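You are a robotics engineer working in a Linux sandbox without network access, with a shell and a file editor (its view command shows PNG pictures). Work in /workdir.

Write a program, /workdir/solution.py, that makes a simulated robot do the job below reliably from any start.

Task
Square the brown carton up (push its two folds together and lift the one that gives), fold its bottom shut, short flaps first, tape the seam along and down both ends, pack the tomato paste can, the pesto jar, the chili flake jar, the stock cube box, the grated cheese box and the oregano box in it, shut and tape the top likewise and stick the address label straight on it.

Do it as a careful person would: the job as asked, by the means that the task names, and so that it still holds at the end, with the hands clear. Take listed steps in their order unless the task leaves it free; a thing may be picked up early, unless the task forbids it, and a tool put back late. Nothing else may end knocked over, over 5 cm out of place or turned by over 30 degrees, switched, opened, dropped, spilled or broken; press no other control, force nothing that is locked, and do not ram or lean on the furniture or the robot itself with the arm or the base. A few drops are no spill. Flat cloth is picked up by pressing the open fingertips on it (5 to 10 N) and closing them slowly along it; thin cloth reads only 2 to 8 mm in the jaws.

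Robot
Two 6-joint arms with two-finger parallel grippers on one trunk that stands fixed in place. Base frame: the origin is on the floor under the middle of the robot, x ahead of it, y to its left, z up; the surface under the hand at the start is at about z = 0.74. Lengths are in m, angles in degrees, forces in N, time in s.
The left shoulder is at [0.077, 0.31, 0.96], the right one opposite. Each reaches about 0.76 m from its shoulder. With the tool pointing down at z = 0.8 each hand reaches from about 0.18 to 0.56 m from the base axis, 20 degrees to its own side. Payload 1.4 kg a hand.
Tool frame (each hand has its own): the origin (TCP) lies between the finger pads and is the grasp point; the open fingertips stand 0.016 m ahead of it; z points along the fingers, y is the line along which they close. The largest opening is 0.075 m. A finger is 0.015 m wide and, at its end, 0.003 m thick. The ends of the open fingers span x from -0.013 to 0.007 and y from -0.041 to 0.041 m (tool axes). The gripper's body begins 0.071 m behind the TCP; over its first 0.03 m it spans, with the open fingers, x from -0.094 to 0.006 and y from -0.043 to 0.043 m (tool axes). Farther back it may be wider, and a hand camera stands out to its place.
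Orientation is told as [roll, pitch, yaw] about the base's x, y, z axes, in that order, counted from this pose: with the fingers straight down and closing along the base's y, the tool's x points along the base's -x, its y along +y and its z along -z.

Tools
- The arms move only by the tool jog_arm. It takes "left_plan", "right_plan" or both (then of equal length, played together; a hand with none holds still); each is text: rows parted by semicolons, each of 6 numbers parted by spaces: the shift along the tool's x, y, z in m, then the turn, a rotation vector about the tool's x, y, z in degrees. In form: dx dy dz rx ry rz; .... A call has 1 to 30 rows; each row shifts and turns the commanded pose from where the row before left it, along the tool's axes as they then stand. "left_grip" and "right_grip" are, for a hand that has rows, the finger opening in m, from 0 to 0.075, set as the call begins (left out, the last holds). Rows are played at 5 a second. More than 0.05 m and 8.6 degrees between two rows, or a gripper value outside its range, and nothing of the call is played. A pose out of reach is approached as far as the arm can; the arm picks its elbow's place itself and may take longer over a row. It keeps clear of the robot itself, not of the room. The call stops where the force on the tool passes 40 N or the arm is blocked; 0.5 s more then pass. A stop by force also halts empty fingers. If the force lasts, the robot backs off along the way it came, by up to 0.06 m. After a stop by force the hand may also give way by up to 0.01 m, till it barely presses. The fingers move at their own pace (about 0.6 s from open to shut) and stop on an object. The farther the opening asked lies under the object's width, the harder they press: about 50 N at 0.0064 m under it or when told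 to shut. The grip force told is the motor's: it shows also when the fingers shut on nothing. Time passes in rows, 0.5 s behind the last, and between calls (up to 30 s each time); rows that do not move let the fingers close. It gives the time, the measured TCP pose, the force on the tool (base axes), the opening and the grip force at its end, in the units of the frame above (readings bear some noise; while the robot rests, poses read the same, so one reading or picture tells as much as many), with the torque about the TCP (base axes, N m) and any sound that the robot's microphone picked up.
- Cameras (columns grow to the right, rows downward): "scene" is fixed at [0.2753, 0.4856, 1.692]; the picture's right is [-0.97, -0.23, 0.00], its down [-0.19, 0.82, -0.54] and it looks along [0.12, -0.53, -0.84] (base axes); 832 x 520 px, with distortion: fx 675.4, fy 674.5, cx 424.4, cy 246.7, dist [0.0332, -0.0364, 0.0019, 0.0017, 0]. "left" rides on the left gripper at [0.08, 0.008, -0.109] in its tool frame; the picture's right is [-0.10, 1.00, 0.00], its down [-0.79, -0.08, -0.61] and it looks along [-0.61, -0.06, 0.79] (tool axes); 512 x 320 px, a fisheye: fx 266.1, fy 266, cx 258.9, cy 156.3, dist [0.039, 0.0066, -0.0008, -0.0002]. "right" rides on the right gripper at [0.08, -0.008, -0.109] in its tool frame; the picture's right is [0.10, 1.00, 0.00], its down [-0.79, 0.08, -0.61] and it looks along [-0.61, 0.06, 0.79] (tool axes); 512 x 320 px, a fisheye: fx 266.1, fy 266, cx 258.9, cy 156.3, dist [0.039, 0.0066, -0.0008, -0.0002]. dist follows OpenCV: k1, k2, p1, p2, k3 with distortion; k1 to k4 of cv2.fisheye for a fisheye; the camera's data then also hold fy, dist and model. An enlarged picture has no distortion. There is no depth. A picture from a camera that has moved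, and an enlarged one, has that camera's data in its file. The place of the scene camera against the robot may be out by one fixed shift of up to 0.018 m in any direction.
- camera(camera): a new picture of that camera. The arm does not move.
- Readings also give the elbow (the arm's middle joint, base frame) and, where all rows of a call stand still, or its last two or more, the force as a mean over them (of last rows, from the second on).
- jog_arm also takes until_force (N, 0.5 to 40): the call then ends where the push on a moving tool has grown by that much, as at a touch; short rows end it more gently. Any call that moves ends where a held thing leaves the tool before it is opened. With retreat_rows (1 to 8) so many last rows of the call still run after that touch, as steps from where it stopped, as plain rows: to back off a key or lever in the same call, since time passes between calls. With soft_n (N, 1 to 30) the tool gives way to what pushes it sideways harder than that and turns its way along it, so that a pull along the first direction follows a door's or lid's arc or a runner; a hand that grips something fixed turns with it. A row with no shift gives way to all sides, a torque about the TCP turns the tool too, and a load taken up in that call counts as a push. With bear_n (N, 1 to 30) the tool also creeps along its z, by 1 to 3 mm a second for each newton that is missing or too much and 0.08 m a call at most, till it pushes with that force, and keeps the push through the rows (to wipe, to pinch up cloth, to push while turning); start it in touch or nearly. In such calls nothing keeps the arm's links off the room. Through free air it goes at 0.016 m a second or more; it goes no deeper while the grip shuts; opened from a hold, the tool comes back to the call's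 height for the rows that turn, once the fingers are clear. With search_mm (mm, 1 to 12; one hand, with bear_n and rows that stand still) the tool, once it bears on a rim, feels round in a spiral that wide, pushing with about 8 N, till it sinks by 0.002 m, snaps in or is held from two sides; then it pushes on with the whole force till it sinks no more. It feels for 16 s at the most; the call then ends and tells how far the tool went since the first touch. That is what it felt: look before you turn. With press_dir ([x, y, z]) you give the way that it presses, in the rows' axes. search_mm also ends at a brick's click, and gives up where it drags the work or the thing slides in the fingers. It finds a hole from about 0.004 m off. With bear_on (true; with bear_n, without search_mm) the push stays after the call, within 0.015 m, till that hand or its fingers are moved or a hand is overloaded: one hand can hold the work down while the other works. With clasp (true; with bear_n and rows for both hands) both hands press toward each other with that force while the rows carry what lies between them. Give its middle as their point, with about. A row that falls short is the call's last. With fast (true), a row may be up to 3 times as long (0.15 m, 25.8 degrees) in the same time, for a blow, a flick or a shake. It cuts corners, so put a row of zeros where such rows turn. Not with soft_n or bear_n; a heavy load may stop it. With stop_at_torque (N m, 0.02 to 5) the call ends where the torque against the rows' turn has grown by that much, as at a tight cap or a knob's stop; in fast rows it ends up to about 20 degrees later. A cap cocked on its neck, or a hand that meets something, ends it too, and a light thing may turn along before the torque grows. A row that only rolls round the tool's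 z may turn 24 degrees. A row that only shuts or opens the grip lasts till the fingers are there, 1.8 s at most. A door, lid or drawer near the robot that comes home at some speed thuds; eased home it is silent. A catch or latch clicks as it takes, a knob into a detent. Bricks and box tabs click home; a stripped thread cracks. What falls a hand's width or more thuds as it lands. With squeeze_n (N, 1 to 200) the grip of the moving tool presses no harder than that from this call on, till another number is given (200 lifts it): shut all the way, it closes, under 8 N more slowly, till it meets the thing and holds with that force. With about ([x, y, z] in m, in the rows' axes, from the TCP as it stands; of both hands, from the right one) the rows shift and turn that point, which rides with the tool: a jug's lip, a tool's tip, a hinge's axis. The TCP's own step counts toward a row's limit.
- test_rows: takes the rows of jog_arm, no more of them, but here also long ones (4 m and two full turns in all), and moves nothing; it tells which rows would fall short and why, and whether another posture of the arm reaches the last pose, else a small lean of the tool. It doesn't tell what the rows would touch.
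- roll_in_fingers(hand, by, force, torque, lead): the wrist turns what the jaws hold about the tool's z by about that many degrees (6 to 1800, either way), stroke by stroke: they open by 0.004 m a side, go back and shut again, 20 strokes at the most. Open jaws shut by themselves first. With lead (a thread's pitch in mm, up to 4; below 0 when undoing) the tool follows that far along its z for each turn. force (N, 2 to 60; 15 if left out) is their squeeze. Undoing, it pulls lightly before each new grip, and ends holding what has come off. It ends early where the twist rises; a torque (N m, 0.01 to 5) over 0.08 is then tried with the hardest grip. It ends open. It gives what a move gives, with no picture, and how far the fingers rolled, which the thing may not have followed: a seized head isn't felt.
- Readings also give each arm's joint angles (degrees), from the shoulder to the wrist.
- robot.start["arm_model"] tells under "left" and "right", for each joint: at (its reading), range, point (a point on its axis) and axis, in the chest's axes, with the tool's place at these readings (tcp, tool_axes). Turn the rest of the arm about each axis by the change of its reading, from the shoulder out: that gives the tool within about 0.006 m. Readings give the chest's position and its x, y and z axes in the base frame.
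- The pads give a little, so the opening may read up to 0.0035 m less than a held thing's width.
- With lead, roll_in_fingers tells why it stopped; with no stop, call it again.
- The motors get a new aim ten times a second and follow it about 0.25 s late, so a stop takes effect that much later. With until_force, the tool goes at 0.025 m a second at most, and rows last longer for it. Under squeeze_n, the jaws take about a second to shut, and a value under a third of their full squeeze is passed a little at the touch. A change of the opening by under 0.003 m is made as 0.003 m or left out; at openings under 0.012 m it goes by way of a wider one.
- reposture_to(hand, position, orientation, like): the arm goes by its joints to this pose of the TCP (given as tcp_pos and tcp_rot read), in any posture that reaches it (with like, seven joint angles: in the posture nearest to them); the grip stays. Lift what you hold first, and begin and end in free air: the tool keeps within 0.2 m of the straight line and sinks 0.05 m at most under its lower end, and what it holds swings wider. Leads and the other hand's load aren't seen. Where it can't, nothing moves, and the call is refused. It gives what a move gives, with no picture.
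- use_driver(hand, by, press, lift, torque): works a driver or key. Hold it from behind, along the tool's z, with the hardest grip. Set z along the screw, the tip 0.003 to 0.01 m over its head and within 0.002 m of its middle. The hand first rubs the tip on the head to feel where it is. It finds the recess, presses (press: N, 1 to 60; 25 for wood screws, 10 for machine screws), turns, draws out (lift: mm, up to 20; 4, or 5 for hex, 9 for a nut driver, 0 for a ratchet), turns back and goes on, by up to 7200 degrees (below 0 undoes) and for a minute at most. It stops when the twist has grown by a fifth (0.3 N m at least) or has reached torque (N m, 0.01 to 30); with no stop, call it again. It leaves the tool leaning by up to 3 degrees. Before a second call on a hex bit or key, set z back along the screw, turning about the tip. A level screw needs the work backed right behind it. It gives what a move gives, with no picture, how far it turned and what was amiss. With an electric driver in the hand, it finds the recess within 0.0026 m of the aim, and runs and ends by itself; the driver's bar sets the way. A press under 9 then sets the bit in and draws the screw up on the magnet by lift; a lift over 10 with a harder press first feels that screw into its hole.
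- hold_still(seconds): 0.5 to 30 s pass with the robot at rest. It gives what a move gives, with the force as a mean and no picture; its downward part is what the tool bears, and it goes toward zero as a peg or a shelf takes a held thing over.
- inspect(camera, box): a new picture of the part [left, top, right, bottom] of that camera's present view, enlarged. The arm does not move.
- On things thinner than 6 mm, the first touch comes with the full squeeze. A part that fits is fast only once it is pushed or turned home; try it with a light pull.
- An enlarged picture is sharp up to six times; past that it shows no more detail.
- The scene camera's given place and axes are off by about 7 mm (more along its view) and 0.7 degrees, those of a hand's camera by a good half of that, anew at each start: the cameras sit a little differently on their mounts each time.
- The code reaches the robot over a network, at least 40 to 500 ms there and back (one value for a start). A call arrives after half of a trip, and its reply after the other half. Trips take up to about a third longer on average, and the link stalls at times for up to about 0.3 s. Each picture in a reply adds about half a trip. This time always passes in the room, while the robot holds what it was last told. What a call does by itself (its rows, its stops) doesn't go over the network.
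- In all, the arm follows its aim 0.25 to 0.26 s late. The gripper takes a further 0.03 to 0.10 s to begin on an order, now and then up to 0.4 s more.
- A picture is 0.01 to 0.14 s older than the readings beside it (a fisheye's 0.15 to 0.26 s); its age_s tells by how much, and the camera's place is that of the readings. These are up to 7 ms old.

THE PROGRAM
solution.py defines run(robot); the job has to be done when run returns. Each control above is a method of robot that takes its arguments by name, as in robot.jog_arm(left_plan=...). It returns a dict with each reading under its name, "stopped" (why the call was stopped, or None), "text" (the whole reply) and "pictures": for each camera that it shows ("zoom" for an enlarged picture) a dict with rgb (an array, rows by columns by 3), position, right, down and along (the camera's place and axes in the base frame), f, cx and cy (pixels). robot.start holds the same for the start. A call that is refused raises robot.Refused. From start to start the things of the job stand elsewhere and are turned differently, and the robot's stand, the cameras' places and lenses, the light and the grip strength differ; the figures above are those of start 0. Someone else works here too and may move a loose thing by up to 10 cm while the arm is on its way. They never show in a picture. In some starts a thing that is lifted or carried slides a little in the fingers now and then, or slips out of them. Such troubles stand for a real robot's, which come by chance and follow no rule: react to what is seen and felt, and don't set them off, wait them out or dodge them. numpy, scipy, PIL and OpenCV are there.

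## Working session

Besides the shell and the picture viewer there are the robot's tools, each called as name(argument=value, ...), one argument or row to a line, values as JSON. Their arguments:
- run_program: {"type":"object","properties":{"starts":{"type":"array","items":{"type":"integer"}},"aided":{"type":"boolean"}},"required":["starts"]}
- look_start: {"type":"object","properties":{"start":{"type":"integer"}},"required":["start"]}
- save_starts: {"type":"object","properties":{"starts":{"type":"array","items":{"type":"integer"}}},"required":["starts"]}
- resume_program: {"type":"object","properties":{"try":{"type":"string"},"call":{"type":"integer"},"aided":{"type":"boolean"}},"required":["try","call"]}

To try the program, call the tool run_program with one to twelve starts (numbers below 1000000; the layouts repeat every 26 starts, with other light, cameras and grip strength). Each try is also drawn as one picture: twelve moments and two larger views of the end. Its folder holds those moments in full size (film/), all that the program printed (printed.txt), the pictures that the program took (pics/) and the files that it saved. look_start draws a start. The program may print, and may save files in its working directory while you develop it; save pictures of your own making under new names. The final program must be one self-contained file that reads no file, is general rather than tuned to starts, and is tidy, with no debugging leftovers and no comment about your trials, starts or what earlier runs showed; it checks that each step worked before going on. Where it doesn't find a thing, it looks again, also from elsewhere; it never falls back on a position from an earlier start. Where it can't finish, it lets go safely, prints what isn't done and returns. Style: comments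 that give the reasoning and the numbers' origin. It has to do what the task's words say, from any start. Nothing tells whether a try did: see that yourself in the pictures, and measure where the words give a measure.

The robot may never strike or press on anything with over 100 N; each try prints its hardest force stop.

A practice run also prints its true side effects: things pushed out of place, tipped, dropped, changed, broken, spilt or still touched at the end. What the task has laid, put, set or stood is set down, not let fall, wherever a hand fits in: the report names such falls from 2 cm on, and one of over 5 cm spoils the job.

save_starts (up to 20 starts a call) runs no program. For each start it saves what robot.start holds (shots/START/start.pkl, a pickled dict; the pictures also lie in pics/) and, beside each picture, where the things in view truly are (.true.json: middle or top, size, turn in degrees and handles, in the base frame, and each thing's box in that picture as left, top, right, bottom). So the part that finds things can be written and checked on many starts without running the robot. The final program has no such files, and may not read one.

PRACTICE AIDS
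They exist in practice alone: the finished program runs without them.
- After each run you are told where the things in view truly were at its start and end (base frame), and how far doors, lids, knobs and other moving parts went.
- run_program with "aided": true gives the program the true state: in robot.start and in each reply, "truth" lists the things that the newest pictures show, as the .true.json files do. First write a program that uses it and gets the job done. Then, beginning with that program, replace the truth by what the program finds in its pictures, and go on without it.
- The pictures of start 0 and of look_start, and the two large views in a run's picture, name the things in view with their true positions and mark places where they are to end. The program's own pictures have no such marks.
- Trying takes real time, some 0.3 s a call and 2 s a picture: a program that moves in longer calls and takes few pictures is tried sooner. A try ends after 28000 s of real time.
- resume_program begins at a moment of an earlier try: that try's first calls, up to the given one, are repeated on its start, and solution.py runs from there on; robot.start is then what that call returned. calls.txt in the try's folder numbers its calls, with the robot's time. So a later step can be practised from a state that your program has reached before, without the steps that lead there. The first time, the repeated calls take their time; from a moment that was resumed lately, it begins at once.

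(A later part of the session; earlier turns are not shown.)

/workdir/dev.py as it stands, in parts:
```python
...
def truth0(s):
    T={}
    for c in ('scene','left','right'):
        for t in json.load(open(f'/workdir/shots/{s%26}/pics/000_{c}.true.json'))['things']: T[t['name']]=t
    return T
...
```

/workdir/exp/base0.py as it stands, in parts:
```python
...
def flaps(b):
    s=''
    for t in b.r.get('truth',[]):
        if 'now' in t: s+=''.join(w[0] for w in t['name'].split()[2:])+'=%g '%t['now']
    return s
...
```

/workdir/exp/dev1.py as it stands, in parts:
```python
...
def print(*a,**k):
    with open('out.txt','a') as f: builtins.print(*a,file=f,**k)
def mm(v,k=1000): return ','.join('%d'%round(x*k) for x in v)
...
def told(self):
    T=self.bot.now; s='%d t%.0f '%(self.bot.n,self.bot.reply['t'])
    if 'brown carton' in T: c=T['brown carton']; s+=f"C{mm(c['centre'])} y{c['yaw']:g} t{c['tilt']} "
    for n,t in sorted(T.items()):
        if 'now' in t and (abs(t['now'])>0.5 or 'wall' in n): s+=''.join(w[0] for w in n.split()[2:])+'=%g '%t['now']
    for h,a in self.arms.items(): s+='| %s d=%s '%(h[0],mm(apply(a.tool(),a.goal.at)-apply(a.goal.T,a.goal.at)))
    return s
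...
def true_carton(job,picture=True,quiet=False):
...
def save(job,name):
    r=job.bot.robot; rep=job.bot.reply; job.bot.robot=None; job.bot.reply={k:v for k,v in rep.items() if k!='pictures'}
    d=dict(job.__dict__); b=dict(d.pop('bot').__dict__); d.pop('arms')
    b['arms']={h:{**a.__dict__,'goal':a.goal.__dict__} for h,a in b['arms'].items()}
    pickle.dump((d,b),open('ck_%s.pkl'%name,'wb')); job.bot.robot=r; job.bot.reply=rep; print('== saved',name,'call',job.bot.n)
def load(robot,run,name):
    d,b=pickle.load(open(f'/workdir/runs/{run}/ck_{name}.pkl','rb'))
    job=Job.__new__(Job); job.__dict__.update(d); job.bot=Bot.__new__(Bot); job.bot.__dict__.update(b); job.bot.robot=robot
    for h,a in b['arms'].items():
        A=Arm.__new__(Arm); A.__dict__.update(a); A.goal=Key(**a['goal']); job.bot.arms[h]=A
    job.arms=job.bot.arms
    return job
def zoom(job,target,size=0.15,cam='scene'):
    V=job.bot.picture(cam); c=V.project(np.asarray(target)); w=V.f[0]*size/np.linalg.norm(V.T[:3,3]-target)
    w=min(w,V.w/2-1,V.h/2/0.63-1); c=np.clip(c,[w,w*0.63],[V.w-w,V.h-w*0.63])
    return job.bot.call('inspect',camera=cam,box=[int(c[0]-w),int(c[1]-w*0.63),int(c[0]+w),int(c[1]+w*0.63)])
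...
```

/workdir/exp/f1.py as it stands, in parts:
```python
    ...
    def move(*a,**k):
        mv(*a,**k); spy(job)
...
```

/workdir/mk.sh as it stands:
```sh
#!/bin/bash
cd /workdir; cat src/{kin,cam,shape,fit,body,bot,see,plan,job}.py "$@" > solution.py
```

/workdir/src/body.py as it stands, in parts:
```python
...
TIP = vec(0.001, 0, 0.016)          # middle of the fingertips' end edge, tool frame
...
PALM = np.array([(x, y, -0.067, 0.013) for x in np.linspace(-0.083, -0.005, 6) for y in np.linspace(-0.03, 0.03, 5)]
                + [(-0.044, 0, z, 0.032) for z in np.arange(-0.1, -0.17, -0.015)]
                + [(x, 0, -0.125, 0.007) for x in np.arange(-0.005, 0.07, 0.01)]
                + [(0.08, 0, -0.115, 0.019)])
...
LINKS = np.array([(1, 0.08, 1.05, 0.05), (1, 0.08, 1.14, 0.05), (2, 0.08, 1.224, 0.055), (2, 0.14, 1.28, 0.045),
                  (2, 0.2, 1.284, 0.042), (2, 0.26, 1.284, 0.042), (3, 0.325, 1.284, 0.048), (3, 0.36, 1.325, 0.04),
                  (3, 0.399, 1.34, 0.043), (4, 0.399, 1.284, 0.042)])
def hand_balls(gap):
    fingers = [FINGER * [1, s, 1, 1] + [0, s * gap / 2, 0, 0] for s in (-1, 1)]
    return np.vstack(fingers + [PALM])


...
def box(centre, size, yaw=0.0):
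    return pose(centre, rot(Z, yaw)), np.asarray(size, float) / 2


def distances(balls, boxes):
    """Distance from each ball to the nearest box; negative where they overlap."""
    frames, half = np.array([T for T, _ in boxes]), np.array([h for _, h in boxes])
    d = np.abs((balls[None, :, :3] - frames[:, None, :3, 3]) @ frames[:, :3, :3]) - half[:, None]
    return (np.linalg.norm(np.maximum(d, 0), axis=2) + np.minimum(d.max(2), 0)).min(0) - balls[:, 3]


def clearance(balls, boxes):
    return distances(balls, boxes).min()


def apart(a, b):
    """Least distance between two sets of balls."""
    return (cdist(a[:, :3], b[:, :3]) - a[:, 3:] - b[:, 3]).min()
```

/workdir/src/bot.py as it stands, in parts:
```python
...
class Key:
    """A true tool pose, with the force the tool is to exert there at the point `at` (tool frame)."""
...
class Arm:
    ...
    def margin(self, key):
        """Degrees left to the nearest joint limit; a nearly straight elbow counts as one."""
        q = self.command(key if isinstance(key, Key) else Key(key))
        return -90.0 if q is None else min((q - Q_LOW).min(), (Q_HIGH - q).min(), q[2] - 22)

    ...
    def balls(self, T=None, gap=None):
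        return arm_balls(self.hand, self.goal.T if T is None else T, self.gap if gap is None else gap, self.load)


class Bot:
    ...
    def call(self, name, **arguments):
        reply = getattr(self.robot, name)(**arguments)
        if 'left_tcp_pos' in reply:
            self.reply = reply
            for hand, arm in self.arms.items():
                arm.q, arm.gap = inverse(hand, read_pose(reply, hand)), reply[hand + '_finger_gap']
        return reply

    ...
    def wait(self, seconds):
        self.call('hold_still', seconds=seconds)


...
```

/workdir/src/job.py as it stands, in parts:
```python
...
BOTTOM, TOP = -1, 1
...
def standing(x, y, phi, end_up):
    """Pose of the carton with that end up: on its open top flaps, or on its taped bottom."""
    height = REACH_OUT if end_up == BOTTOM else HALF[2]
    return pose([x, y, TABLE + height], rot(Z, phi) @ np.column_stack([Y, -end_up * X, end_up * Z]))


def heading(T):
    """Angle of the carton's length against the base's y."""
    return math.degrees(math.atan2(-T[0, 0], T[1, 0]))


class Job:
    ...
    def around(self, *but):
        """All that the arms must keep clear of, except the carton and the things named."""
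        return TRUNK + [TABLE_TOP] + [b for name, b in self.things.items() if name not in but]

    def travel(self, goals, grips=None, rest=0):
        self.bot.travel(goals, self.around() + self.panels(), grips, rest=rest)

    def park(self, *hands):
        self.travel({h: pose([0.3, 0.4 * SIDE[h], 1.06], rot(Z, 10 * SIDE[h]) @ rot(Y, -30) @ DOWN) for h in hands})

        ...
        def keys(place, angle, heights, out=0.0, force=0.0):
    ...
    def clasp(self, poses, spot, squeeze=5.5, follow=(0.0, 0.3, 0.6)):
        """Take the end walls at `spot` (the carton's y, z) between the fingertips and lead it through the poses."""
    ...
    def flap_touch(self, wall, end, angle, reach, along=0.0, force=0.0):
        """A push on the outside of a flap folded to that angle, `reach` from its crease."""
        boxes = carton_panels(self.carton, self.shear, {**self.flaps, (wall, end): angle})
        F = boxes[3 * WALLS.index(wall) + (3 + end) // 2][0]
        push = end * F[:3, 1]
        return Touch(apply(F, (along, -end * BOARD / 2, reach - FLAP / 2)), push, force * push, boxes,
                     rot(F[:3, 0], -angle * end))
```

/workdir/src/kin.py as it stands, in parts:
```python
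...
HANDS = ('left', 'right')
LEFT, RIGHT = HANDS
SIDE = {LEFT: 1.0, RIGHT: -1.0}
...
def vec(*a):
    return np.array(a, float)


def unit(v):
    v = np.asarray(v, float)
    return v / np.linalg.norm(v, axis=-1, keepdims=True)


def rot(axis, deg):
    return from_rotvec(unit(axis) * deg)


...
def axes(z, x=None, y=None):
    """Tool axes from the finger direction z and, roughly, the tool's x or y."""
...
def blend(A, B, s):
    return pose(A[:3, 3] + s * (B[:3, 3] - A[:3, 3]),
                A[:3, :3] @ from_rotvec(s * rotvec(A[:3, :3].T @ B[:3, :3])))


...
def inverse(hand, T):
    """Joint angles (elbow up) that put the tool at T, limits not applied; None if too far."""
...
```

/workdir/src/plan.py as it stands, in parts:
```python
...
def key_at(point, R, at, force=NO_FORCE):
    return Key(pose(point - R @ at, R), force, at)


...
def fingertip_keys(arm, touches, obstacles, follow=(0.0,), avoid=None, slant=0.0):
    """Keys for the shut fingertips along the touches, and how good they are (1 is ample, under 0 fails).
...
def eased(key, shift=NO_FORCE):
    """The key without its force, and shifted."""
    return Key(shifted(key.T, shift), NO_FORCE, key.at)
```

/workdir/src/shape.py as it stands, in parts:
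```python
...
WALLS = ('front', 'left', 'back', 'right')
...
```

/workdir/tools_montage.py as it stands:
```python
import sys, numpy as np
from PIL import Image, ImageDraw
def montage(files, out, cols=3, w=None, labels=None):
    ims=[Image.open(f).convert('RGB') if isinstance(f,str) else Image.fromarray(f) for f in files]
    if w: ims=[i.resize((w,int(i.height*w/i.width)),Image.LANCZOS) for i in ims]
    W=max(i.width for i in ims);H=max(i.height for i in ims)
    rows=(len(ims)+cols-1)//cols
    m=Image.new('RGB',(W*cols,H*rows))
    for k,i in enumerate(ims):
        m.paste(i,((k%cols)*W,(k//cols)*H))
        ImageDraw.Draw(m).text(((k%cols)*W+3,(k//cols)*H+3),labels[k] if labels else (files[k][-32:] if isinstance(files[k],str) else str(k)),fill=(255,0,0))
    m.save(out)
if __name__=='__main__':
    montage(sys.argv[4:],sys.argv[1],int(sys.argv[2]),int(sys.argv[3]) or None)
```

View /workdir/tmp/m.png

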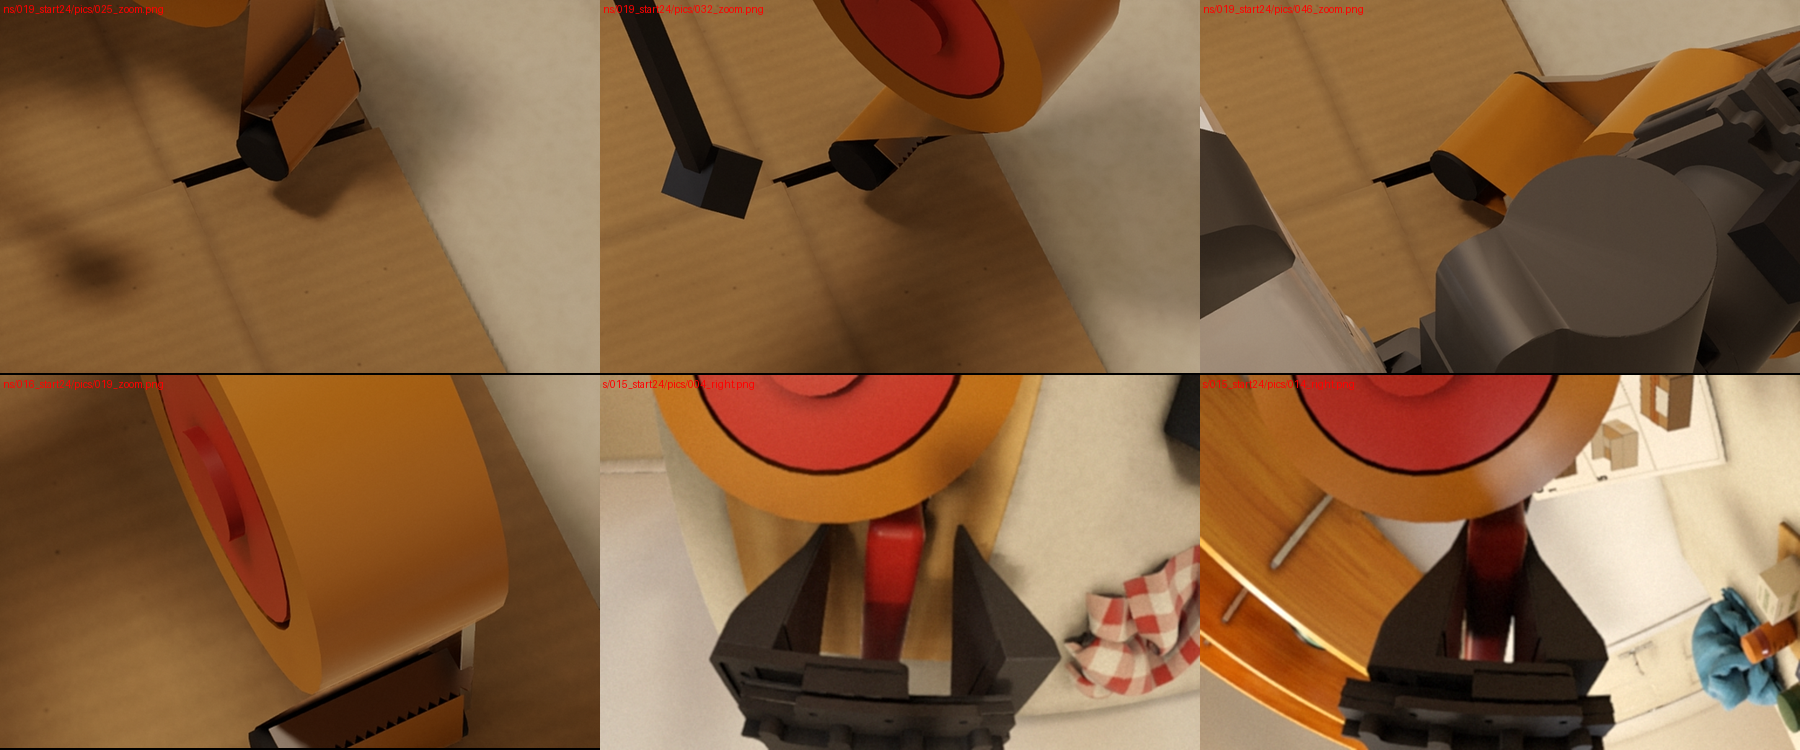

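```bash
cd /workdir; grep -n -A12 "ROLLER" exp/base0.py | head -50; ls runs/00*/pics | grep -c zoom; for f in runs/00*/pics/*zoom.png; do echo $f; done | head -30; ls tmp
```

```text
120:ROLLER=vec(0.182,-0.033,-0.006)   # in tool frame
121-def gunT(p,alpha,az=0):
122-    a=math.radians(alpha)
123:    return tipT(p,rot(Z,az)@axes(X,x=vec(0,-math.cos(a),-math.sin(a))),ROLLER)
124:ROLLER=vec(0.1915,0.033,-0.006); GCOM=vec(0.07,-0.015,-0.006); GW=4.5
125-def gff(T,F=(0,0,0),h='right'):
126-    q=inverse(h,T)
127:    tau=jacobian(h,q,apply(T,GCOM))[:3].T@vec(0,0,GW)+jacobian(h,q,apply(T,ROLLER))[:3].T@np.asarray(F,float)
128-    return forward(h,q+np.degrees(tau/KP))
129-def gforce(b,h='right'):
130-    q=q6(b.r,h); M=b.meas(h); dq=np.radians(inverse(h,b.cmd[h])-q)
131-    tau=KP*dq-jacobian(h,q,apply(M,GCOM))[:3].T@vec(0,0,GW)
132:    J=jacobian(h,q,apply(M,ROLLER))[:3].T
133-    W=np.array([.05,.05,.05,1,1,1])
134-    return np.linalg.lstsq(J*W[:,None],tau*W,rcond=None)[0]
135-def mm(v,k=1000): return ','.join('%d'%round(x*k) for x in v)
136-def gst(b):
137-    M=b.meas('right'); x=M[:3,0]
138:    print(b.n,'roller',mm(apply(M,ROLLER)),'alpha %.0f'%math.degrees(math.atan2(-x[2],np.cross(Z,M[:3,2])@-x)),'push',np.round(gforce(b),1),'F',b.r['right_wrist_force'],[ (k,v) for k,v in b.r.items() if 'sound' in k or 'heard' in k])
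139-def dense(b,h,poses,step=0.04,ang=7):
140-    out=[];A=b.cmd[h]
141-    for B in poses: out+=b.lpath(h,B,step,ang,A); A=B
142-    return out
143-def zoom(b,target,size=0.12,cam='scene'):
144-    if cam not in b.views or cam!='scene': b.views[cam]=View(b.call('camera',camera=cam)['pictures'][cam])
145-    V=b.views[cam]; c=V.project(np.asarray(target)); w=V.f[0]*size/np.linalg.norm(V.T[:3,3]-target)
146-    c=np.clip(c,[w,w*0.63],[V.w-w,V.h-w*0.63])
147-    return b.call('inspect',camera=cam,box=[int(c[0]-w),int(c[1]-w*0.63),int(c[0]+w),int(c[1]+w*0.63)])
148-def claspR(h,Q,beta,gam,sgn):
149-    u=Q@Y; s=SIDE[h]; d=Q@rot(Y,beta)@X
150-    z=-s*u*math.cos(math.radians(gam))+d*math.sin(math.radians(gam))
30
runs/004_start1/pics/003_zoom.png
runs/004_start1/pics/004_zoom.png
runs/004_start1/pics/005_zoom.png
runs/004_start1/pics/006_zoom.png
runs/004_start1/pics/007_zoom.png
runs/004_start1/pics/008_zoom.png
runs/004_start1/pics/009_zoom.png
runs/005_start24/pics/004_zoom.png
runs/005_start24/pics/009_zoom.png
runs/005_start24/pics/014_zoom.png
runs/005_start24/pics/019_zoom.png
runs/006_start23/pics/002_zoom.png
runs/006_start23/pics/004_zoom.png
runs/006_start23/pics/007_zoom.png
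runs/006_start23/pics/009_zoom.png
cal1.pkl
cal1.py
cal2.pkl
cal2.py
cal3.py
cal4.py
cal5.py
cal6.py
chk.py
dry
film.png
m.png
m1.png
m2.png
m_032_start50.png
m_032_start7.png
ortho.py
reach.py
reach2.py
tips.py
```

```bash
cd /workdir; python3 tools_montage.py tmp/m.png 2 800 runs/015_start24/pics/000_right.png runs/015_start24/pics/017_left.png runs/015_start24/pics/015_scene.png runs/019_start24/pics/053_zoom.png
```

```text
(no output)
```

View /workdir/tmp/m.png

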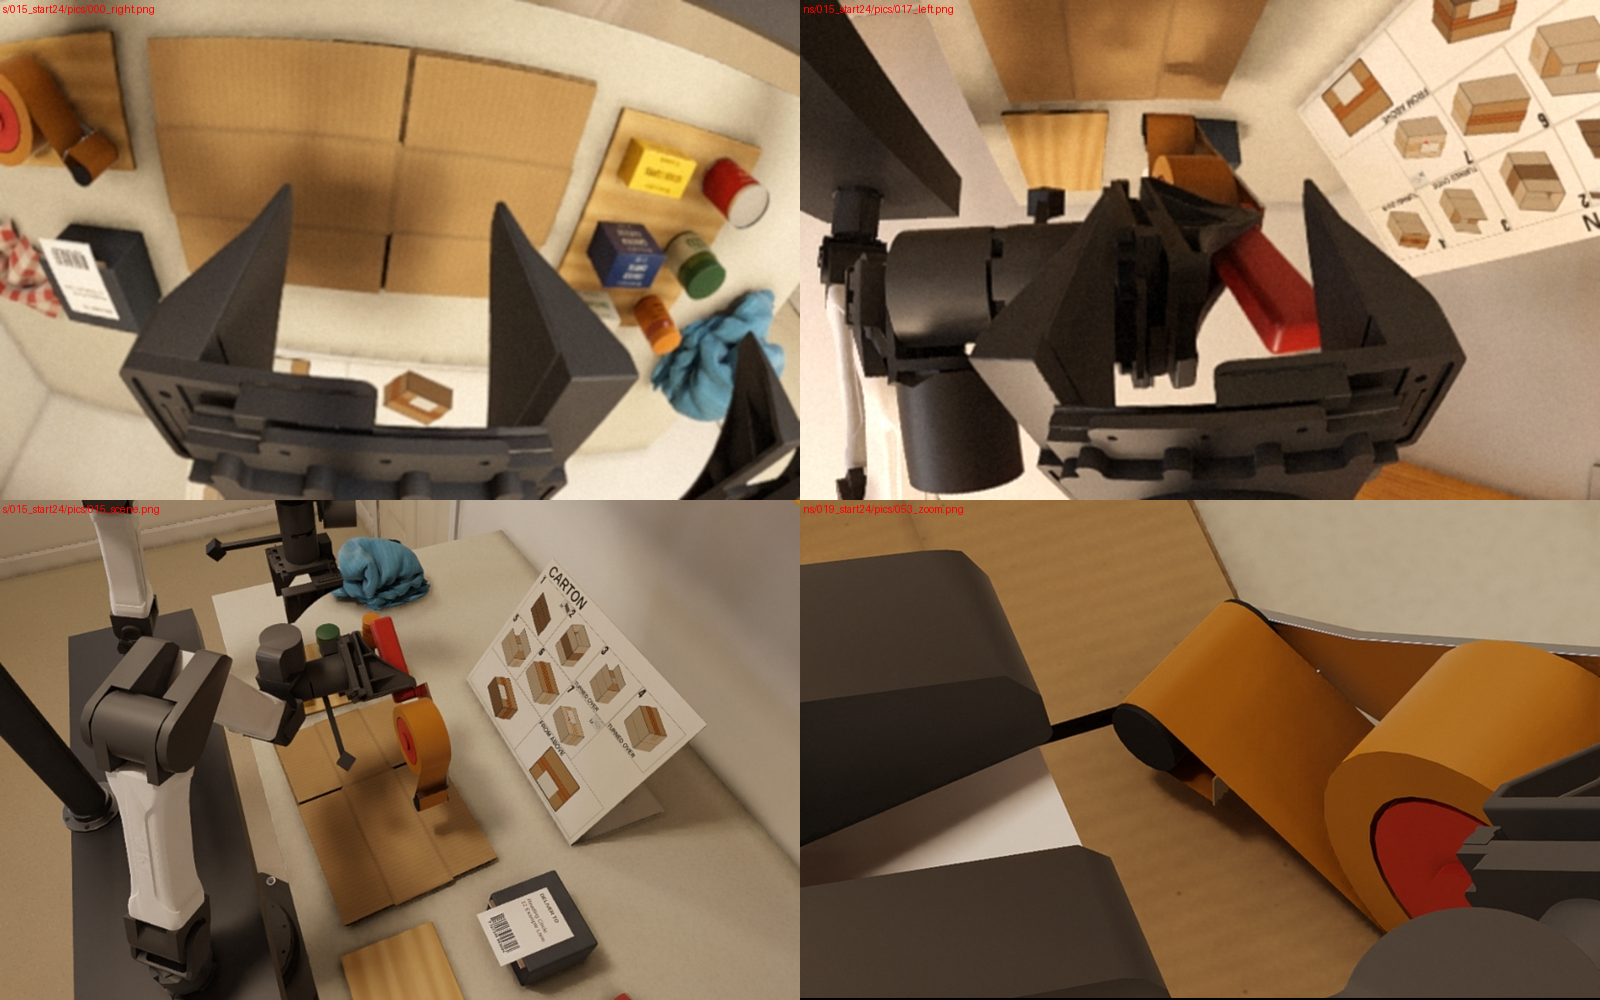

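```bash
cd /workdir; cat > tmp/g.py <<'EOF'
exec(open('/workdir/dev.py').read())
for s in range(26):
    T=truth0(s)
    g=T.get('red tape gun'); b=T.get('packing board'); l=T.get('address label'); c=T.get('brown carton'); gb=T.get('goods board')
    print(s,g and (g['centre'],g['yaw'],g.get('handles') if s in(7,24) else ''),'| label',l and (l['centre'][:2],l['yaw']),'| C',c and (c['centre'][:2],c['yaw']),'| gb',gb and (gb['centre'][:2],gb['yaw']))
print(truth0(24)['red tape gun']); print(sorted(truth0(24)))
EOF
python3 tmp/g.py
```

```text
0 None | label ([0.52, -0.493], -86.0) | C ([0.395, -0.124], -94.0) | gb None
1 None | label ([0.623, -0.432], -55.0) | C ([0.462, -0.07], -83.0) | gb None
2 None | label ([0.614, -0.492], -85.0) | C ([0.483, -0.138], -103.0) | gb None
3 None | label ([0.62, -0.287], -73.0) | C ([0.511, 0.081], -99.0) | gb None
4 None | label ([0.604, -0.345], -90.0) | C None | gb None
5 None | label ([0.511, -0.506], -97.0) | C ([0.4, -0.092], -62.0) | gb None
6 None | label ([0.564, -0.337], -95.0) | C ([0.431, 0.081], -86.0) | gb ([0.41, 0.332], 85.0)
7 None | label ([0.608, -0.493], -89.0) | C ([0.451, -0.115], -85.0) | gb None
8 None | label ([0.568, -0.47], -89.0) | C ([0.49, -0.107], -98.0) | gb None
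9 None | label ([0.573, -0.378], -72.0) | C ([0.481, -0.006], -71.0) | gb ([0.459, 0.267], -94.0)
10 None | label ([0.543, -0.352], -60.0) | C ([0.419, 0.063], -65.0) | gb ([0.44, 0.337], 92.0)
11 None | label ([0.625, -0.458], -74.0) | C ([0.457, -0.085], -96.0) | gb None
12 None | label ([0.554, -0.37], -80.0) | C ([0.463, 0.03], -65.0) | gb ([0.461, 0.323], -89.0)
13 None | label ([0.524, -0.476], -115.0) | C ([0.42, -0.121], -55.0) | gb None
14 None | label ([0.529, -0.476], -64.0) | C ([0.362, -0.038], -88.0) | gb None
15 None | label ([0.617, -0.352], -86.0) | C ([0.496, 0.046], -81.0) | gb ([0.49, 0.309], -87.0)
16 None | label ([0.635, -0.377], -104.0) | C ([0.509, -0.037], -101.0) | gb ([0.48, 0.249], -87.0)
17 None | label ([0.63, -0.381], -81.0) | C ([0.493, 0.009], -82.0) | gb None
18 None | label ([0.596, -0.344], -62.0) | C ([0.463, 0.039], -79.0) | gb None
19 None | label ([0.634, -0.327], -74.0) | C ([0.496, 0.062], -89.0) | gb ([0.556, 0.313], -91.0)
20 None | label ([0.604, -0.494], -112.0) | C ([0.438, -0.092], -64.0) | gb None
21 None | label ([0.542, -0.37], -93.0) | C ([0.427, 0.019], -86.0) | gb None
22 None | label ([0.624, -0.358], -74.0) | C None | gb None
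23 None | label ([0.5, -0.342], -70.0) | C None | gb ([0.359, 0.336], 96.0)
24 None | label ([0.504, -0.395], -90.0) | C ([0.39, 0.01], -90.0) | gb ([0.415, 0.26], -90.0)
25 None | label ([0.504, -0.395], -90.0) | C ([0.39, 0.01], -90.0) | gb NoneTraceback (most recent call last):
  File "/workdir/tmp/g.py", line 6, in <module>
    print(truth0(24)['red tape gun']); print(sorted(truth0(24)))
          ~~~~~~~~~~^^^^^^^^^^^^^^^^
KeyError: 'red tape gun'
```

```bash
cd /workdir; cat > tmp/g.py <<'EOF'
exec(open('/workdir/dev.py').read())
d,b=pickle.load(open('/workdir/runs/048_start7/ck_short.pkl','rb'))
for n in b['truth']:
    if 'carton' not in n: print(b['truth'][n])
print(d['things'].keys())
EOF
python3 tmp/g.py; cat runs/015_start24/out.txt runs/015_start24/printed.txt | cut -c1-400| head -20; python3 -c "
import json
print([t['name'] for t in json.load(open('/workdir/shots/24/pics/000_scene.true.json'))['things']])"
```

```text
{'name': 'tomato paste can', 'centre': [0.545, 0.137, 0.78], 'size': [0.053, 0.053, 0.062], 'yaw': 83.0, 'tilt': 0, 'foot_top_z': [0.749, 0.811]}
{'name': 'pesto jar', 'centre': [0.446, 0.142, 0.782], 'size': [0.054, 0.054, 0.066], 'yaw': 88.0, 'tilt': 0, 'foot_top_z': [0.749, 0.815]}
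{'name': 'chili flake jar', 'centre': [0.349, 0.143, 0.784], 'size': [0.042, 0.042, 0.07], 'yaw': 93.0, 'tilt': 0, 'foot_top_z': [0.749, 0.819]}
{'name': 'stock cube box', 'centre': [0.548, 0.236, 0.764], 'size': [0.066, 0.042, 0.03], 'yaw': 87.0, 'tilt': 0, 'foot_top_z': [0.749, 0.779]}
{'name': 'grated cheese box', 'centre': [0.45, 0.24, 0.778], 'size': [0.06, 0.045, 0.058], 'yaw': 92.0, 'tilt': 0, 'foot_top_z': [0.749, 0.807]}
{'name': 'oregano box', 'centre': [0.352, 0.243, 0.774], 'size': [0.056, 0.036, 0.05], 'yaw': 86.0, 'tilt': 0, 'foot_top_z': [0.749, 0.799]}
{'name': 'address label', 'centre': [0.608, -0.493, 0.815], 'size': [0.076, 0.114, 0.0], 'yaw': -89.0, 'tilt': 0, 'foot_top_z': [0.814, 0.816]}
{'name': 'red tape gun', 'centre': [0.402, -0.629, 0.778], 'size': [0.307, 0.125, 0.058], 'yaw': 90.0, 'tilt': 0, 'foot_top_z': [0.749, 0.807], 'handles': [[0.421, -0.722, 0.778]]}
{'name': 'packing board', 'centre': [0.403, -0.628, 0.744], 'size': [0.33, 0.15, 0.009], 'yaw': -90.0, 'tilt': 0, 'foot_top_z': [0.74, 0.749]}
{'name': 'goods board', 'centre': [0.448, 0.19, 0.744], 'size': [0.2, 0.29, 0.009], 'yaw': 88.0, 'tilt': 0, 'foot_top_z': [0.74, 0.749]}
{'name': 'blue t-shirt', 'centre': [0.647, 0.405, 0.784], 'corners': [[0.56, 0.502, 0.742], [0.548, 0.362, 0.832], [0.758, 0.344, 0.761], [0.74, 0.502, 0.787]], 'top_z': 0.875, 'own_corners': [[0.759, 0.408, 0.743], [0.645, 0.405, 0.741], [0.747, 0.476, 0.741], [0.723, 0.345, 0.741]], 'lies_open': 0.12, 'neck': [0.524, 0.436, 0.743]}
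dict_keys(['tomato paste can', 'pesto jar', 'chili flake jar', 'stock cube box', 'grated cheese box', 'oregano box', 'red tape gun', 'packing board', 'goods board', 'stand'])
[-45.2061  40.0951 100.0289  39.876   90.      44.7939]
4r p=337,-535,773 dp=0,0,1 dr=0,0,0 F=-2,2,2 | C390,10,742 y-90 t0 lw=2 
0.0218 56.9
6r p=340,-541,828 dp=3,-6,-4 dr=-1,0,0 F=1,-1,-6 | C390,10,742 y-90 t0 lw=2 
{'name': 'red tape gun', 'centre': [0.324, -0.492, 0.83], 'size': [0.307, 0.125, 0.058], 'yaw': 91.0, 'tilt': 2, 'foot_top_z': [0.797, 0.864], 'handles': [[0.343, -0.585, 0.833]]}
8r p=360,-492,958 dp=3,-7,-4 dr=-1,0,0 F=-2,1,-5 | C390,10,742 y-90 t0 lw=2 
{'name': 'red tape gun', 'centre': [0.342, -0.446, 0.958], 'size': [0.307, 0.125, 0.058], 'yaw': 91.0, 'tilt': 5, 'foot_top_z': [0.916, 1.0], 'handles': [[0.362, -0.538, 0.966]]}
[[ 0.      0.      1.      0.456 ]
 [-0.766   0.6428  0.     -0.0394]
 [-0.6428 -0.766   0.      0.9917]
 [ 0.      0.      0.      1.    ]] [ 52.0438  23.4187 126.6096 -60.0283 142.0438 -50.    ]
10r p=455,-39,983 dp=-1,0,-8 dr=1,1,0 F=1,1,-4 | C382,15,742 y-86 t0 bw=178 lw=2 
{'name': 'red tape gun', 'centre': [0.454, -0.087, 0.965], 'size': [0.307, 0.125, 0.058], 'yaw': -88.0, 'tilt': 89, 'foot_top_z': [0.821, 1.11], 'handles': [[0.451, -0.003, 1.01]]} [0.28, 0.01, 0.0]
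{'name': 'red tape gun', 'centre': [0.451, -0.099, 0.965], 'size': [0.307, 0.125, 0.058], 'yaw': -92.0, 'tilt': 89, 'foot_top_z': [0.821, 1.11], 'handles': [[0.454, -0.015, 1.01]]}
['brown carton', 'tomato paste can', 'brown carton inside', 'pesto jar', 'chili flake jar', 'stock cube box', 'grated cheese box', 'oregano box', 'address label', 'brown carton front bottom flap', 'brown carton left bottom flap', 'goods board', 'brown carton back bottom flap', 'brown carton left wall', 'brown carton right bottom flap', 'brown carton back wall']
```

```bash
cd /workdir; cat > exp/g0.py <<'EOF'
ROLLER=vec(0.189,0.030,-0.006); RR=0.014
GUN=np.array([(x,0,-0.006,0.017) for x in np.arange(-0.095,0.02,0.015)]
    +[(0.085+0.032*math.cos(a),-0.025+0.032*math.sin(a),-0.006+z,0.026) for a in np.radians(range(0,360,36)) for z in (-0.008,0.008)]
    +[(x,y,-0.006+z,r) for x,y,r in ((0.189,0.03,0.014),(0.165,0.02,0.014),(0.18,0.0,0.012)) for z in (-0.018,0,0.018)])
def fold_short(job,end,hold,top=141):
    bot=job.bot; keys={}
    angles=np.linspace(job.flaps.get(('left',end),0),top,12)
    for h in HANDS:
        wall='left' if (job.carton[1,0]>0)==(h==LEFT) else 'right'
        t=[job.flap_touch(wall,end,a,0.06,0,3.5 if i else 0) for i,a in enumerate(angles)]
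        u=job.carton[:3,0]*np.sign(job.carton[1,0])
        wallbox=box(job.carton[:3,3]-SIDE[h]*0.3*u+0.2*Z,(1,0.58,0.8),heading(job.carton))
        keys[h],m=fingertip_keys(job.arms[h],t,job.around()+[wallbox],(0,0.3,0.6)); print(h,m,keys[h][0].T[:3,2],keys[h][-1].T[:3,2])
    job.travel({h:eased(keys[h][0],-0.02*unit(keys[h][1].force)).T for h in HANDS},{h:0 for h in HANDS})
    bot.move(keys); bot.wait(hold); bot.call('camera',camera='scene'); print(job.told())
    back=[i for i,a in enumerate(angles) if a>70][::-1]
    bot.move({h:[eased(keys[h][i]) for i in back]+[eased(keys[h][back[-1]],0.03*Z)] for h in HANDS})
    job.flaps['left',end]=job.flaps['right',end]=85
def fold_long(job,end,gap=0.04,force=5):
    bot=job.bot; u=job.carton[:3,0]*np.sign(job.carton[1,0]); ahead=np.cross(u,Z)
    far='back' if job.carton[:3,1]@ahead>0 else 'front'; near='front' if far=='back' else 'back'
    angles=list(range(0,91,10))
    def along(wall,s): return s*np.sign(job.flap_touch(wall,end,0,0.06,1).point@u-job.flap_touch(wall,end,0,0.06,0).point@u)
    t=[job.flap_touch(near,end,a,0.065,along(near,-0.03),force*min(1,a/40)) for a in angles]
    side=box(job.carton[:3,3]+0.31*u+0.35*Z,(1,0.58,0.55),heading(job.carton))
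    kr,m=fingertip_keys(job.arms[RIGHT],t,job.around()+[side],(0,0.3,0.6)); print('near',m,kr[0].T[:3,2],kr[-1].T[:3,2])
    job.travel({RIGHT:eased(kr[0],-0.02*t[0].push).T},{RIGHT:0})
    job.flaps[near,end]=90
    t=[job.flap_touch(far,end,a,0.085-gap/2,along(far,0.06),force*min(1,a/40)) for a in angles]
    best=None
    for pitch in range(20,85,5):
      for twist in (0,15,30,45):
       for roll in (0,15,30):
        ks=[]
        for a,tt in zip(angles,t):
            s=max(0,1-a/80)
            R=rot(Z,-twist*s)@rot(u,roll*s)@axes(-Z*math.cos(math.radians(pitch))-u*math.sin(math.radians(pitch)),y=ahead)
            ks.append(key_at(tt.point,R,vec(0.007,gap/2*min(1,a/60),0.016),tt.force))
        m=min(min(job.arms[LEFT].margin(k)/12 for k in ks),2)
        if m>0:
            m=min(m,*[distances(job.arms[LEFT].balls(k.T,gap)[len(LINKS):],[tt.boxes[3*WALLS.index(far)+(3+end)//2]])[-len(PALM):].min()/0.01 for k,tt in zip(ks,t)])
        if best is None or m>best[0]: best=(m,pitch,twist,roll,ks)
    print('far',best[:4]); kl=best[4]
    return kr,kl,t,far
EOF
cat > exp/f3.py <<'EOF'
def run(robot):
    job=load(robot,'048_start7','short'); bot=job.bot; job.chunk=4
    job.flaps['left',-1]=job.flaps['right',-1]=76
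    T=job.carton
    job.clasp([blend(T,standing(0.42,-0.10,35,BOTTOM),s) for s in np.linspace(0,1,9)],(0,0.02))
    job.park(LEFT,RIGHT); true_carton(job); job.flaps['left',-1]=job.flaps['right',-1]
    fold_short(job,BOTTOM,25)
    job.park(LEFT,RIGHT); true_carton(job)
    save(job,'short')
    fold_long(job,BOTTOM)
EOF
./mk.sh exp/dev1.py exp/g0.py exp/f3.py; python3 dry.py 7; cat tmp/dry/out.txt
```

```text
dry ok, robot time 40, cpu 9
left merit 1.600528308606543 [ 0.245 -0.628 -0.739] [ 0.453 -0.5   -0.739] [ 0.007 -0.003  0.016]
right merit 1.7124697197000762 [ 0.675  0.632 -0.381] [ 0.405  0.831 -0.381] [0.007 0.003 0.016]
felt {'left': np.float64(0.0), 'right': np.float64(0.0)}
t7
t8
left 0.42898313499490437 [ 0.118 -0.463 -0.878] [ 0.118 -0.463 -0.878]
right -1.0 [ 0.716 -0.241 -0.655] [ 0.716 -0.241 -0.655]
t23
== saved short call 96
near -1.0 [ 0.716 -0.241 -0.655] [ 0.716 -0.241 -0.655]
far (2, 30, 0, 0)
```

```bash
cd /workdir; cat > exp/f3.py <<'EOF'
def run(robot):
    job=load(robot,'048_start7','short'); bot=job.bot; job.chunk=4
    job.flaps['left',-1]=job.flaps['right',-1]=76
    fold_short(job,BOTTOM,25)
    job.park(LEFT,RIGHT); true_carton(job); job.flaps['left',-1]=job.flaps['right',-1]
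    T=job.carton
    job.clasp([blend(T,standing(0.44,-0.10,30,BOTTOM),s) for s in np.linspace(0,1,9)],(0,0.02))
    job.park(LEFT,RIGHT); true_carton(job); job.flaps['left',-1]=job.flaps['right',-1]
    save(job,'short')
    fold_long(job,BOTTOM)
EOF
./mk.sh exp/dev1.py exp/g0.py exp/f3.py; python3 dry.py 7; cat tmp/dry/out.txt
```

```text
left 0.4511511983313583 [ 0.402 -0.402 -0.823] [ 0.402 -0.402 -0.823]
right 0.5936036561863709 [ 0.233  0.459 -0.858] [ 0.233  0.459 -0.858]
t6
left merit 1.6479162133468166 [ 0.236 -0.627 -0.742] [ 0.418 -0.524 -0.742] [ 0.007 -0.003  0.016]
right merit 1.8775839624896296 [ 0.213  0.592 -0.777] [ 0.021  0.629 -0.777] [ 0.007 -0.003  0.016]
felt {'left': np.float64(0.0), 'right': np.float64(0.0)}
t23
t24
== saved short call 95
near -0.6504357162022248 [-0.173  0.911 -0.373] [-0.349  0.81  -0.471]Traceback (most recent call last):
  File "/workdir/dry.py", line 43, in <module>
    t=time.time(); G['run'](robot); builtins.print('dry ok, robot time %.0f, cpu %.0f'%(robot.t,time.time()-t))
                   ~~~~~~~~^^^^^^^
  File "/workdir/solution.py", line 1316, in run
    fold_long(job,BOTTOM)
    ~~~~~~~~~^^^^^^^^^^^^
  File "/workdir/solution.py", line 1289, in fold_long
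    job.travel({RIGHT:eased(kr[0],-0.02*t[0].push).T},{RIGHT:0})
    ~~~~~~~~~~^^^^^^^^^^^^^^^^^^^^^^^^^^^^^^^^^^^^^^^^^^^^^^^^^^
  File "/workdir/solution.py", line 998, in travel
    self.bot.travel(goals, self.around() + self.panels(), grips, rest=rest)
    ~~~~~~~~~~~~~~~^^^^^^^^^^^^^^^^^^^^^^^^^^^^^^^^^^^^^^^^^^^^^^^^^^^^^^^^
  File "/workdir/solution.py", line 669, in travel
    raise Trouble('no free way for the %s hand to %s' % (hand, np.round(goals[hand][:3, 3], 2)))
Trouble: no free way for the right hand to [ 0.36 -0.2   0.99]
```

```bash
cd /workdir; python3 - <<'EOF'
import re
s=open('exp/g0.py').read()
s=s.replace("along(near,-0.03)","along(near,-0.06)").replace("+0.31*u+0.35*Z","+0.33*u+0.35*Z")
s=s.replace("    job.travel({RIGHT:eased(kr[0],-0.02*t[0].push).T},{RIGHT:0})\n","    tr=t; near0=job.flaps.get((near,end),0)\n")
s=s.replace("""    return kr,kl,t,far
""","""    job.flaps[near,end]=near0
    job.travel({RIGHT:eased(kr[0],-0.015*tr[0].push).T,LEFT:eased(kl[0],-0.02*t[0].push).T},{h:0 for h in HANDS})
    print('apart',[round(apart(job.arms[LEFT].balls(a.T,gap),job.arms[RIGHT].balls(b.T)),3) for a,b in zip(kl,kr[2:]+kr[-1:]*2)])
    bot.move({RIGHT:kr[:3],LEFT:kl[:1]})
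    bot.move({RIGHT:kr[3:7],LEFT:kl[1:5]}); bot.call('camera',camera='scene'); print(job.told())
    bot.move({RIGHT:kr[7:],LEFT:kl[5:]},{LEFT:gap}); bot.call('camera',camera='scene'); print(job.told())
    k=kl[-1]; k=Key(k.T,-14*Z,vec(0.007,0,0.016)); bot.move({LEFT:[k]})
    bot.move({RIGHT:[eased(kr[-1]),eased(kr[-1],0.04*Z-0.02*u)]}); bot.call('camera',camera='scene'); print(job.told())
    job.flaps[near,end]=job.flaps[far,end]=90
""")
open('exp/g0.py','w').write(s)
EOF
cat >> exp/f3.py <<'EOF'
    job.park(RIGHT); true_carton(job); zoom(job,job.carton[:3,3]+0.05*Z,0.2)
    save(job,'long')
EOF
./mk.sh exp/dev1.py exp/g0.py exp/f3.py; python3 dry.py 7; cat tmp/dry/out.txt
```

```text
left 0.4511511983313583 [ 0.402 -0.402 -0.823] [ 0.402 -0.402 -0.823]
right 0.5936036561863709 [ 0.233  0.459 -0.858] [ 0.233  0.459 -0.858]
t6
left merit 1.6479162133468166 [ 0.236 -0.627 -0.742] [ 0.418 -0.524 -0.742] [ 0.007 -0.003  0.016]
right merit 1.8775839624896296 [ 0.213  0.592 -0.777] [ 0.021  0.629 -0.777] [ 0.007 -0.003  0.016]
felt {'left': np.float64(0.0), 'right': np.float64(0.0)}
t23
t24
== saved short call 95
near -0.018764705174645867 [ 0.088  0.964 -0.252] [-0.064  0.876 -0.478]
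far (2, 35, 0, 0)Traceback (most recent call last):
  File "/workdir/dry.py", line 43, in <module>
    t=time.time(); G['run'](robot); builtins.print('dry ok, robot time %.0f, cpu %.0f'%(robot.t,time.time()-t))
                   ~~~~~~~~^^^^^^^
  File "/workdir/solution.py", line 1324, in run
    fold_long(job,BOTTOM)
    ~~~~~~~~~^^^^^^^^^^^^
  File "/workdir/solution.py", line 1307, in fold_long
    job.travel({RIGHT:eased(kr[0],-0.015*tr[0].push).T,LEFT:eased(kl[0],-0.02*t[0].push).T},{h:0 for h in HANDS})
    ~~~~~~~~~~^^^^^^^^^^^^^^^^^^^^^^^^^^^^^^^^^^^^^^^^^^^^^^^^^^^^^^^^^^^^^^^^^^^^^^^^^^^^^^^^^^^^^^^^^^^^^^^^^^^
  File "/workdir/solution.py", line 998, in travel
    self.bot.travel(goals, self.around() + self.panels(), grips, rest=rest)
    ~~~~~~~~~~~~~~~^^^^^^^^^^^^^^^^^^^^^^^^^^^^^^^^^^^^^^^^^^^^^^^^^^^^^^^^
  File "/workdir/solution.py", line 665, in travel
    self.travel({hand: goals[hand]}, obstacles, grips and {h: grips[h] for h in grips if h == hand}, room, rest)
    ~~~~~~~~~~~^^^^^^^^^^^^^^^^^^^^^^^^^^^^^^^^^^^^^^^^^^^^^^^^^^^^^^^^^^^^^^^^^^^^^^^^^^^^^^^^^^^^^^^^^^^^^^^^^
  File "/workdir/solution.py", line 669, in travel
    raise Trouble('no free way for the %s hand to %s' % (hand, np.round(goals[hand][:3, 3], 2)))
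Trouble: no free way for the right hand to [ 0.38 -0.22  1.  ]
```

```bash
cd /workdir; cat >> exp/dev1.py <<'EOF'
def why(arm,keys,touches,obstacles):
    hand=hand_balls(0.0); away=np.linalg.norm(hand[:,:3]-TIP,axis=1)
    for key,t in list(zip(keys,touches))[::max(1,len(keys)//4)]:
        b=arm.balls(key.T,0.0); sp=distances(b[len(LINKS):][:len(hand)],t.boxes)[away>0.012]/np.minimum(away[away>0.012],0.1)
        print('  q',inverse(arm.hand,key.T).round(0),'cmd margin %.0f spare %.2f'%(arm.margin(key),sp.min()),'obst',mm([clearance(b,[o]) for o in obstacles]),'links %.3f'%clearance(b[:len(LINKS)],t.boxes))
EOF
sed -i "s/print('near',m,kr\[0\].T\[:3,2\],kr\[-1\].T\[:3,2\])/print('near',m,kr[0].T[:3,2],kr[-1].T[:3,2]); why(job.arms[RIGHT],kr,t,job.around()+[side])/" exp/g0.py; ./mk.sh exp/dev1.py exp/g0.py exp/f3.py; python3 dry.py 7 2>&1 | tail -1; cat tmp/dry/out.txt | tail -7
```

```text
Trouble: no free way for the right hand to [ 0.38 -0.22  1.  ]
near -0.018764705174645867 [ 0.088  0.964 -0.252] [-0.064  0.876 -0.478]
  q [ -11.   17.   99.   83.   16. -112.] cmd margin 3 spare 0.09 obst 101,221,194,378,358,363,472,447,453,180,220,377,333,4 links 0.092
  q [ -7.  20.  94.  76.  18. -97.] cmd margin 13 spare 0.28 obst 100,219,200,362,345,353,456,434,443,191,229,366,311,4 links 0.098
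  q [ -4.  24.  88.  73.  21. -87.] cmd margin 18 spare 0.32 obst 97,219,199,343,331,342,438,420,431,196,233,351,287,5 links 0.104
  q [ -2.  29.  82.  73.  24. -80.] cmd margin 18 spare 0.36 obst 93,219,191,326,316,330,422,407,420,196,231,334,261,7 links 0.109
  q [ -0.  35.  78.  74.  27. -76.] cmd margin 16 spare 0.37 obst 89,220,180,311,302,319,407,395,409,191,224,317,238,9 links 0.111
far (2, 35, 0, 0)
```

```bash
cd /workdir; python3 - <<'EOF'
s=open('exp/g0.py').read()
s=s.replace("side=box(job.carton[:3,3]+0.33*u+0.35*Z,(1,0.58,0.55),heading(job.carton))","side=box(job.carton[:3,3]+0.31*u+0.35*Z+0.15*ahead,(0.44,0.58,0.55),heading(job.carton))")
open('exp/g0.py','w').write(s)
EOF
./mk.sh exp/dev1.py exp/g0.py exp/f3.py; python3 dry.py 7 2>&1 | tail -1; cat tmp/dry/out.txt | tail -12
```

```text
dry ok, robot time 43, cpu 8
near 1.7028554520367478 [ 0.529  0.827 -0.188] [ 0.086  0.571 -0.816]
  q [ -7. -21. 150. -15.  28. -47.] cmd margin 23 spare 0.43 obst 99,191,191,377,355,360,470,444,450,184,222,374,374,74 links 0.131
  q [ -1. -14. 134.   8.  36. -52.] cmd margin 32 spare 0.59 obst 102,199,211,360,343,350,454,431,440,205,244,363,355,60 links 0.134
  q [  3.  -4. 119.  24.  43. -54.] cmd margin 40 spare 0.62 obst 105,200,226,342,329,339,437,417,428,222,261,348,335,45 links 0.136
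  q [  7.   7. 105.  39.  49. -54.] cmd margin 47 spare 0.64 obst 104,203,220,323,312,327,418,402,416,234,273,332,315,38 links 0.139
  q [  9.  19.  91.  52.  55. -53.] cmd margin 37 spare 0.65 obst 100,205,200,306,297,315,402,389,404,242,279,314,300,38 links 0.120
far (2, 35, 0, 0)
apart [np.float64(0.154), np.float64(0.122), np.float64(0.093), np.float64(0.068), np.float64(0.047), np.float64(0.035), np.float64(0.024), np.float64(0.025), np.float64(0.026), np.float64(0.029)]
t37
t38
t41
== saved long call 107
```

resume_program(
  try="runs/048_start7",
  call=80,
  aided=true,
)

```text
start 7: the program ran to its end; ended at 247 s after 31 calls; force stops 0; side effects: parcel back bottom is still touched; picture: runs/049_start7/film.png
truly, at the start (base frame, m): brown carton middle [0.451, -0.115, 0.742], turned -85.0 degrees; tomato paste can middle [0.545, 0.136, 0.78], turned 83.0 degrees; brown carton inside top [0.407, -0.119, 0.828], turned -85.0 degrees; pesto jar middle [0.447, 0.14, 0.782], turned 88.0 degrees; chili flake jar middle [0.349, 0.143, 0.784], turned 93.0 degrees; stock cube box middle [0.548, 0.236, 0.764], turned 87.0 degrees; grated cheese box middle [0.45, 0.24, 0.778], turned 92.0 degrees; oregano box middle [0.352, 0.243, 0.774], turned 86.0 degrees; address label middle [0.608, -0.493, 0.815], turned -89.0 degrees; brown carton front bottom flap middle [0.357, -0.123, 0.742], turned to 0.0 degrees (shut 90.0, open 0.0); brown carton left bottom flap middle [0.358, -0.088, 0.749], turned to 0.0 degrees (shut 90.0, open 0.0); brown carton back bottom flap middle [0.373, -0.293, 0.752], turned to 0.0 degrees (shut 90.0, open 0.0); brown carton left wall middle [0.448, -0.08, 0.749], turned to 2.0 degrees (shut 90.0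, open 0.0); brown carton back wall middle [0.467, -0.284, 0.752], turned to 178.0 degrees (shut 90.0, open 0.0); brown carton left top flap middle [0.537, -0.072, 0.749], turned to 0.0 degrees (shut 90.0, open 0.0); brown carton front top flap middle [0.544, -0.106, 0.742], turned to 0.0 degrees (shut 90.0, open 0.0)
truly, at the end (base frame, m): brown carton middle [0.434, -0.167, 0.876], turned -3.0 degrees; tomato paste can middle [0.545, 0.137, 0.78], turned 83.0 degrees; pesto jar middle [0.446, 0.142, 0.782], turned 88.0 degrees; chili flake jar middle [0.349, 0.143, 0.784], turned 93.0 degrees; stock cube box middle [0.548, 0.236, 0.764], turned 87.0 degrees; grated cheese box middle [0.45, 0.24, 0.778], turned 92.0 degrees; oregano box middle [0.352, 0.243, 0.774], turned 86.0 degrees; address label middle [0.608, -0.493, 0.815], turned -89.0 degrees; brown carton back bottom flap middle [0.446, -0.037, 0.927], turned to 90.3 degrees (shut 90.0, open 0.0); brown carton left bottom flap middle [0.362, -0.078, 0.923], turned to 90.2 degrees (shut 90.0, open 0.0); brown carton back wall middle [0.447, 0.007, 0.876], turned to 91.9 degrees (shut 90.0, open 0.0); brown carton left wall middle [0.319, -0.074, 0.876], turned to 88.1 degrees (shut 90.0, open 0.0); brown carton right bottom flap middle [0.52, -0.082, 0.923], turned to 90.2 degrees (shut 90.0, open 0.0); brown carton front bottom flap middle [0.434, -0.166, 0.97], turned to 1.5 degrees (shut 90.0, open 0.0); brown carton back top flap middle [0.448, 0.007, 0.783], turned to -0.9 degrees (shut 90.0, open 0.0); brown carton right wall middle [0.563, -0.086, 0.876], turned to 88.1 degrees (shut 90.0, open 0.0)
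truly, parts that move: brown carton front bottom flap turns from 90 (shut) to 0 (open) degrees: 0 at the start, -3.5 to 5.9 on the way, 1.5 at the end; brown carton left bottom flap turns from 90 (shut) to 0 (open) degrees: 0 at the start, 0 to 145.8 on the way, 90.2 at the end; brown carton back bottom flap turns from 90 (shut) to 0 (open) degrees: 0 at the start, -4.4 to 90.3 on the way, 90.3 at the end; brown carton left wall turns from 90 (shut) to 0 (open) degrees: 2 at the start, 2 to 88.1 on the way, 88.1 at the end; brown carton back wall turns from 90 (shut) to 0 (open) degrees: 178 at the start, 91.9 to 178 on the way, 91.9 at the end; brown carton left top flap turns from 90 (shut) to 0 (open) degrees: 0 at the start, 0 to 0 on the way, -0 at the end; brown carton front top flap turns from 90 (shut) to 0 (open) degrees: 0 at the start, 0 to 2.3 on the way, 1.9 at the end; brown carton right bottom flap turns from 90 (shut) to 0 (open) degrees: -0 at the start, -0 to 145.6 on the way, 90.2 at the end
```

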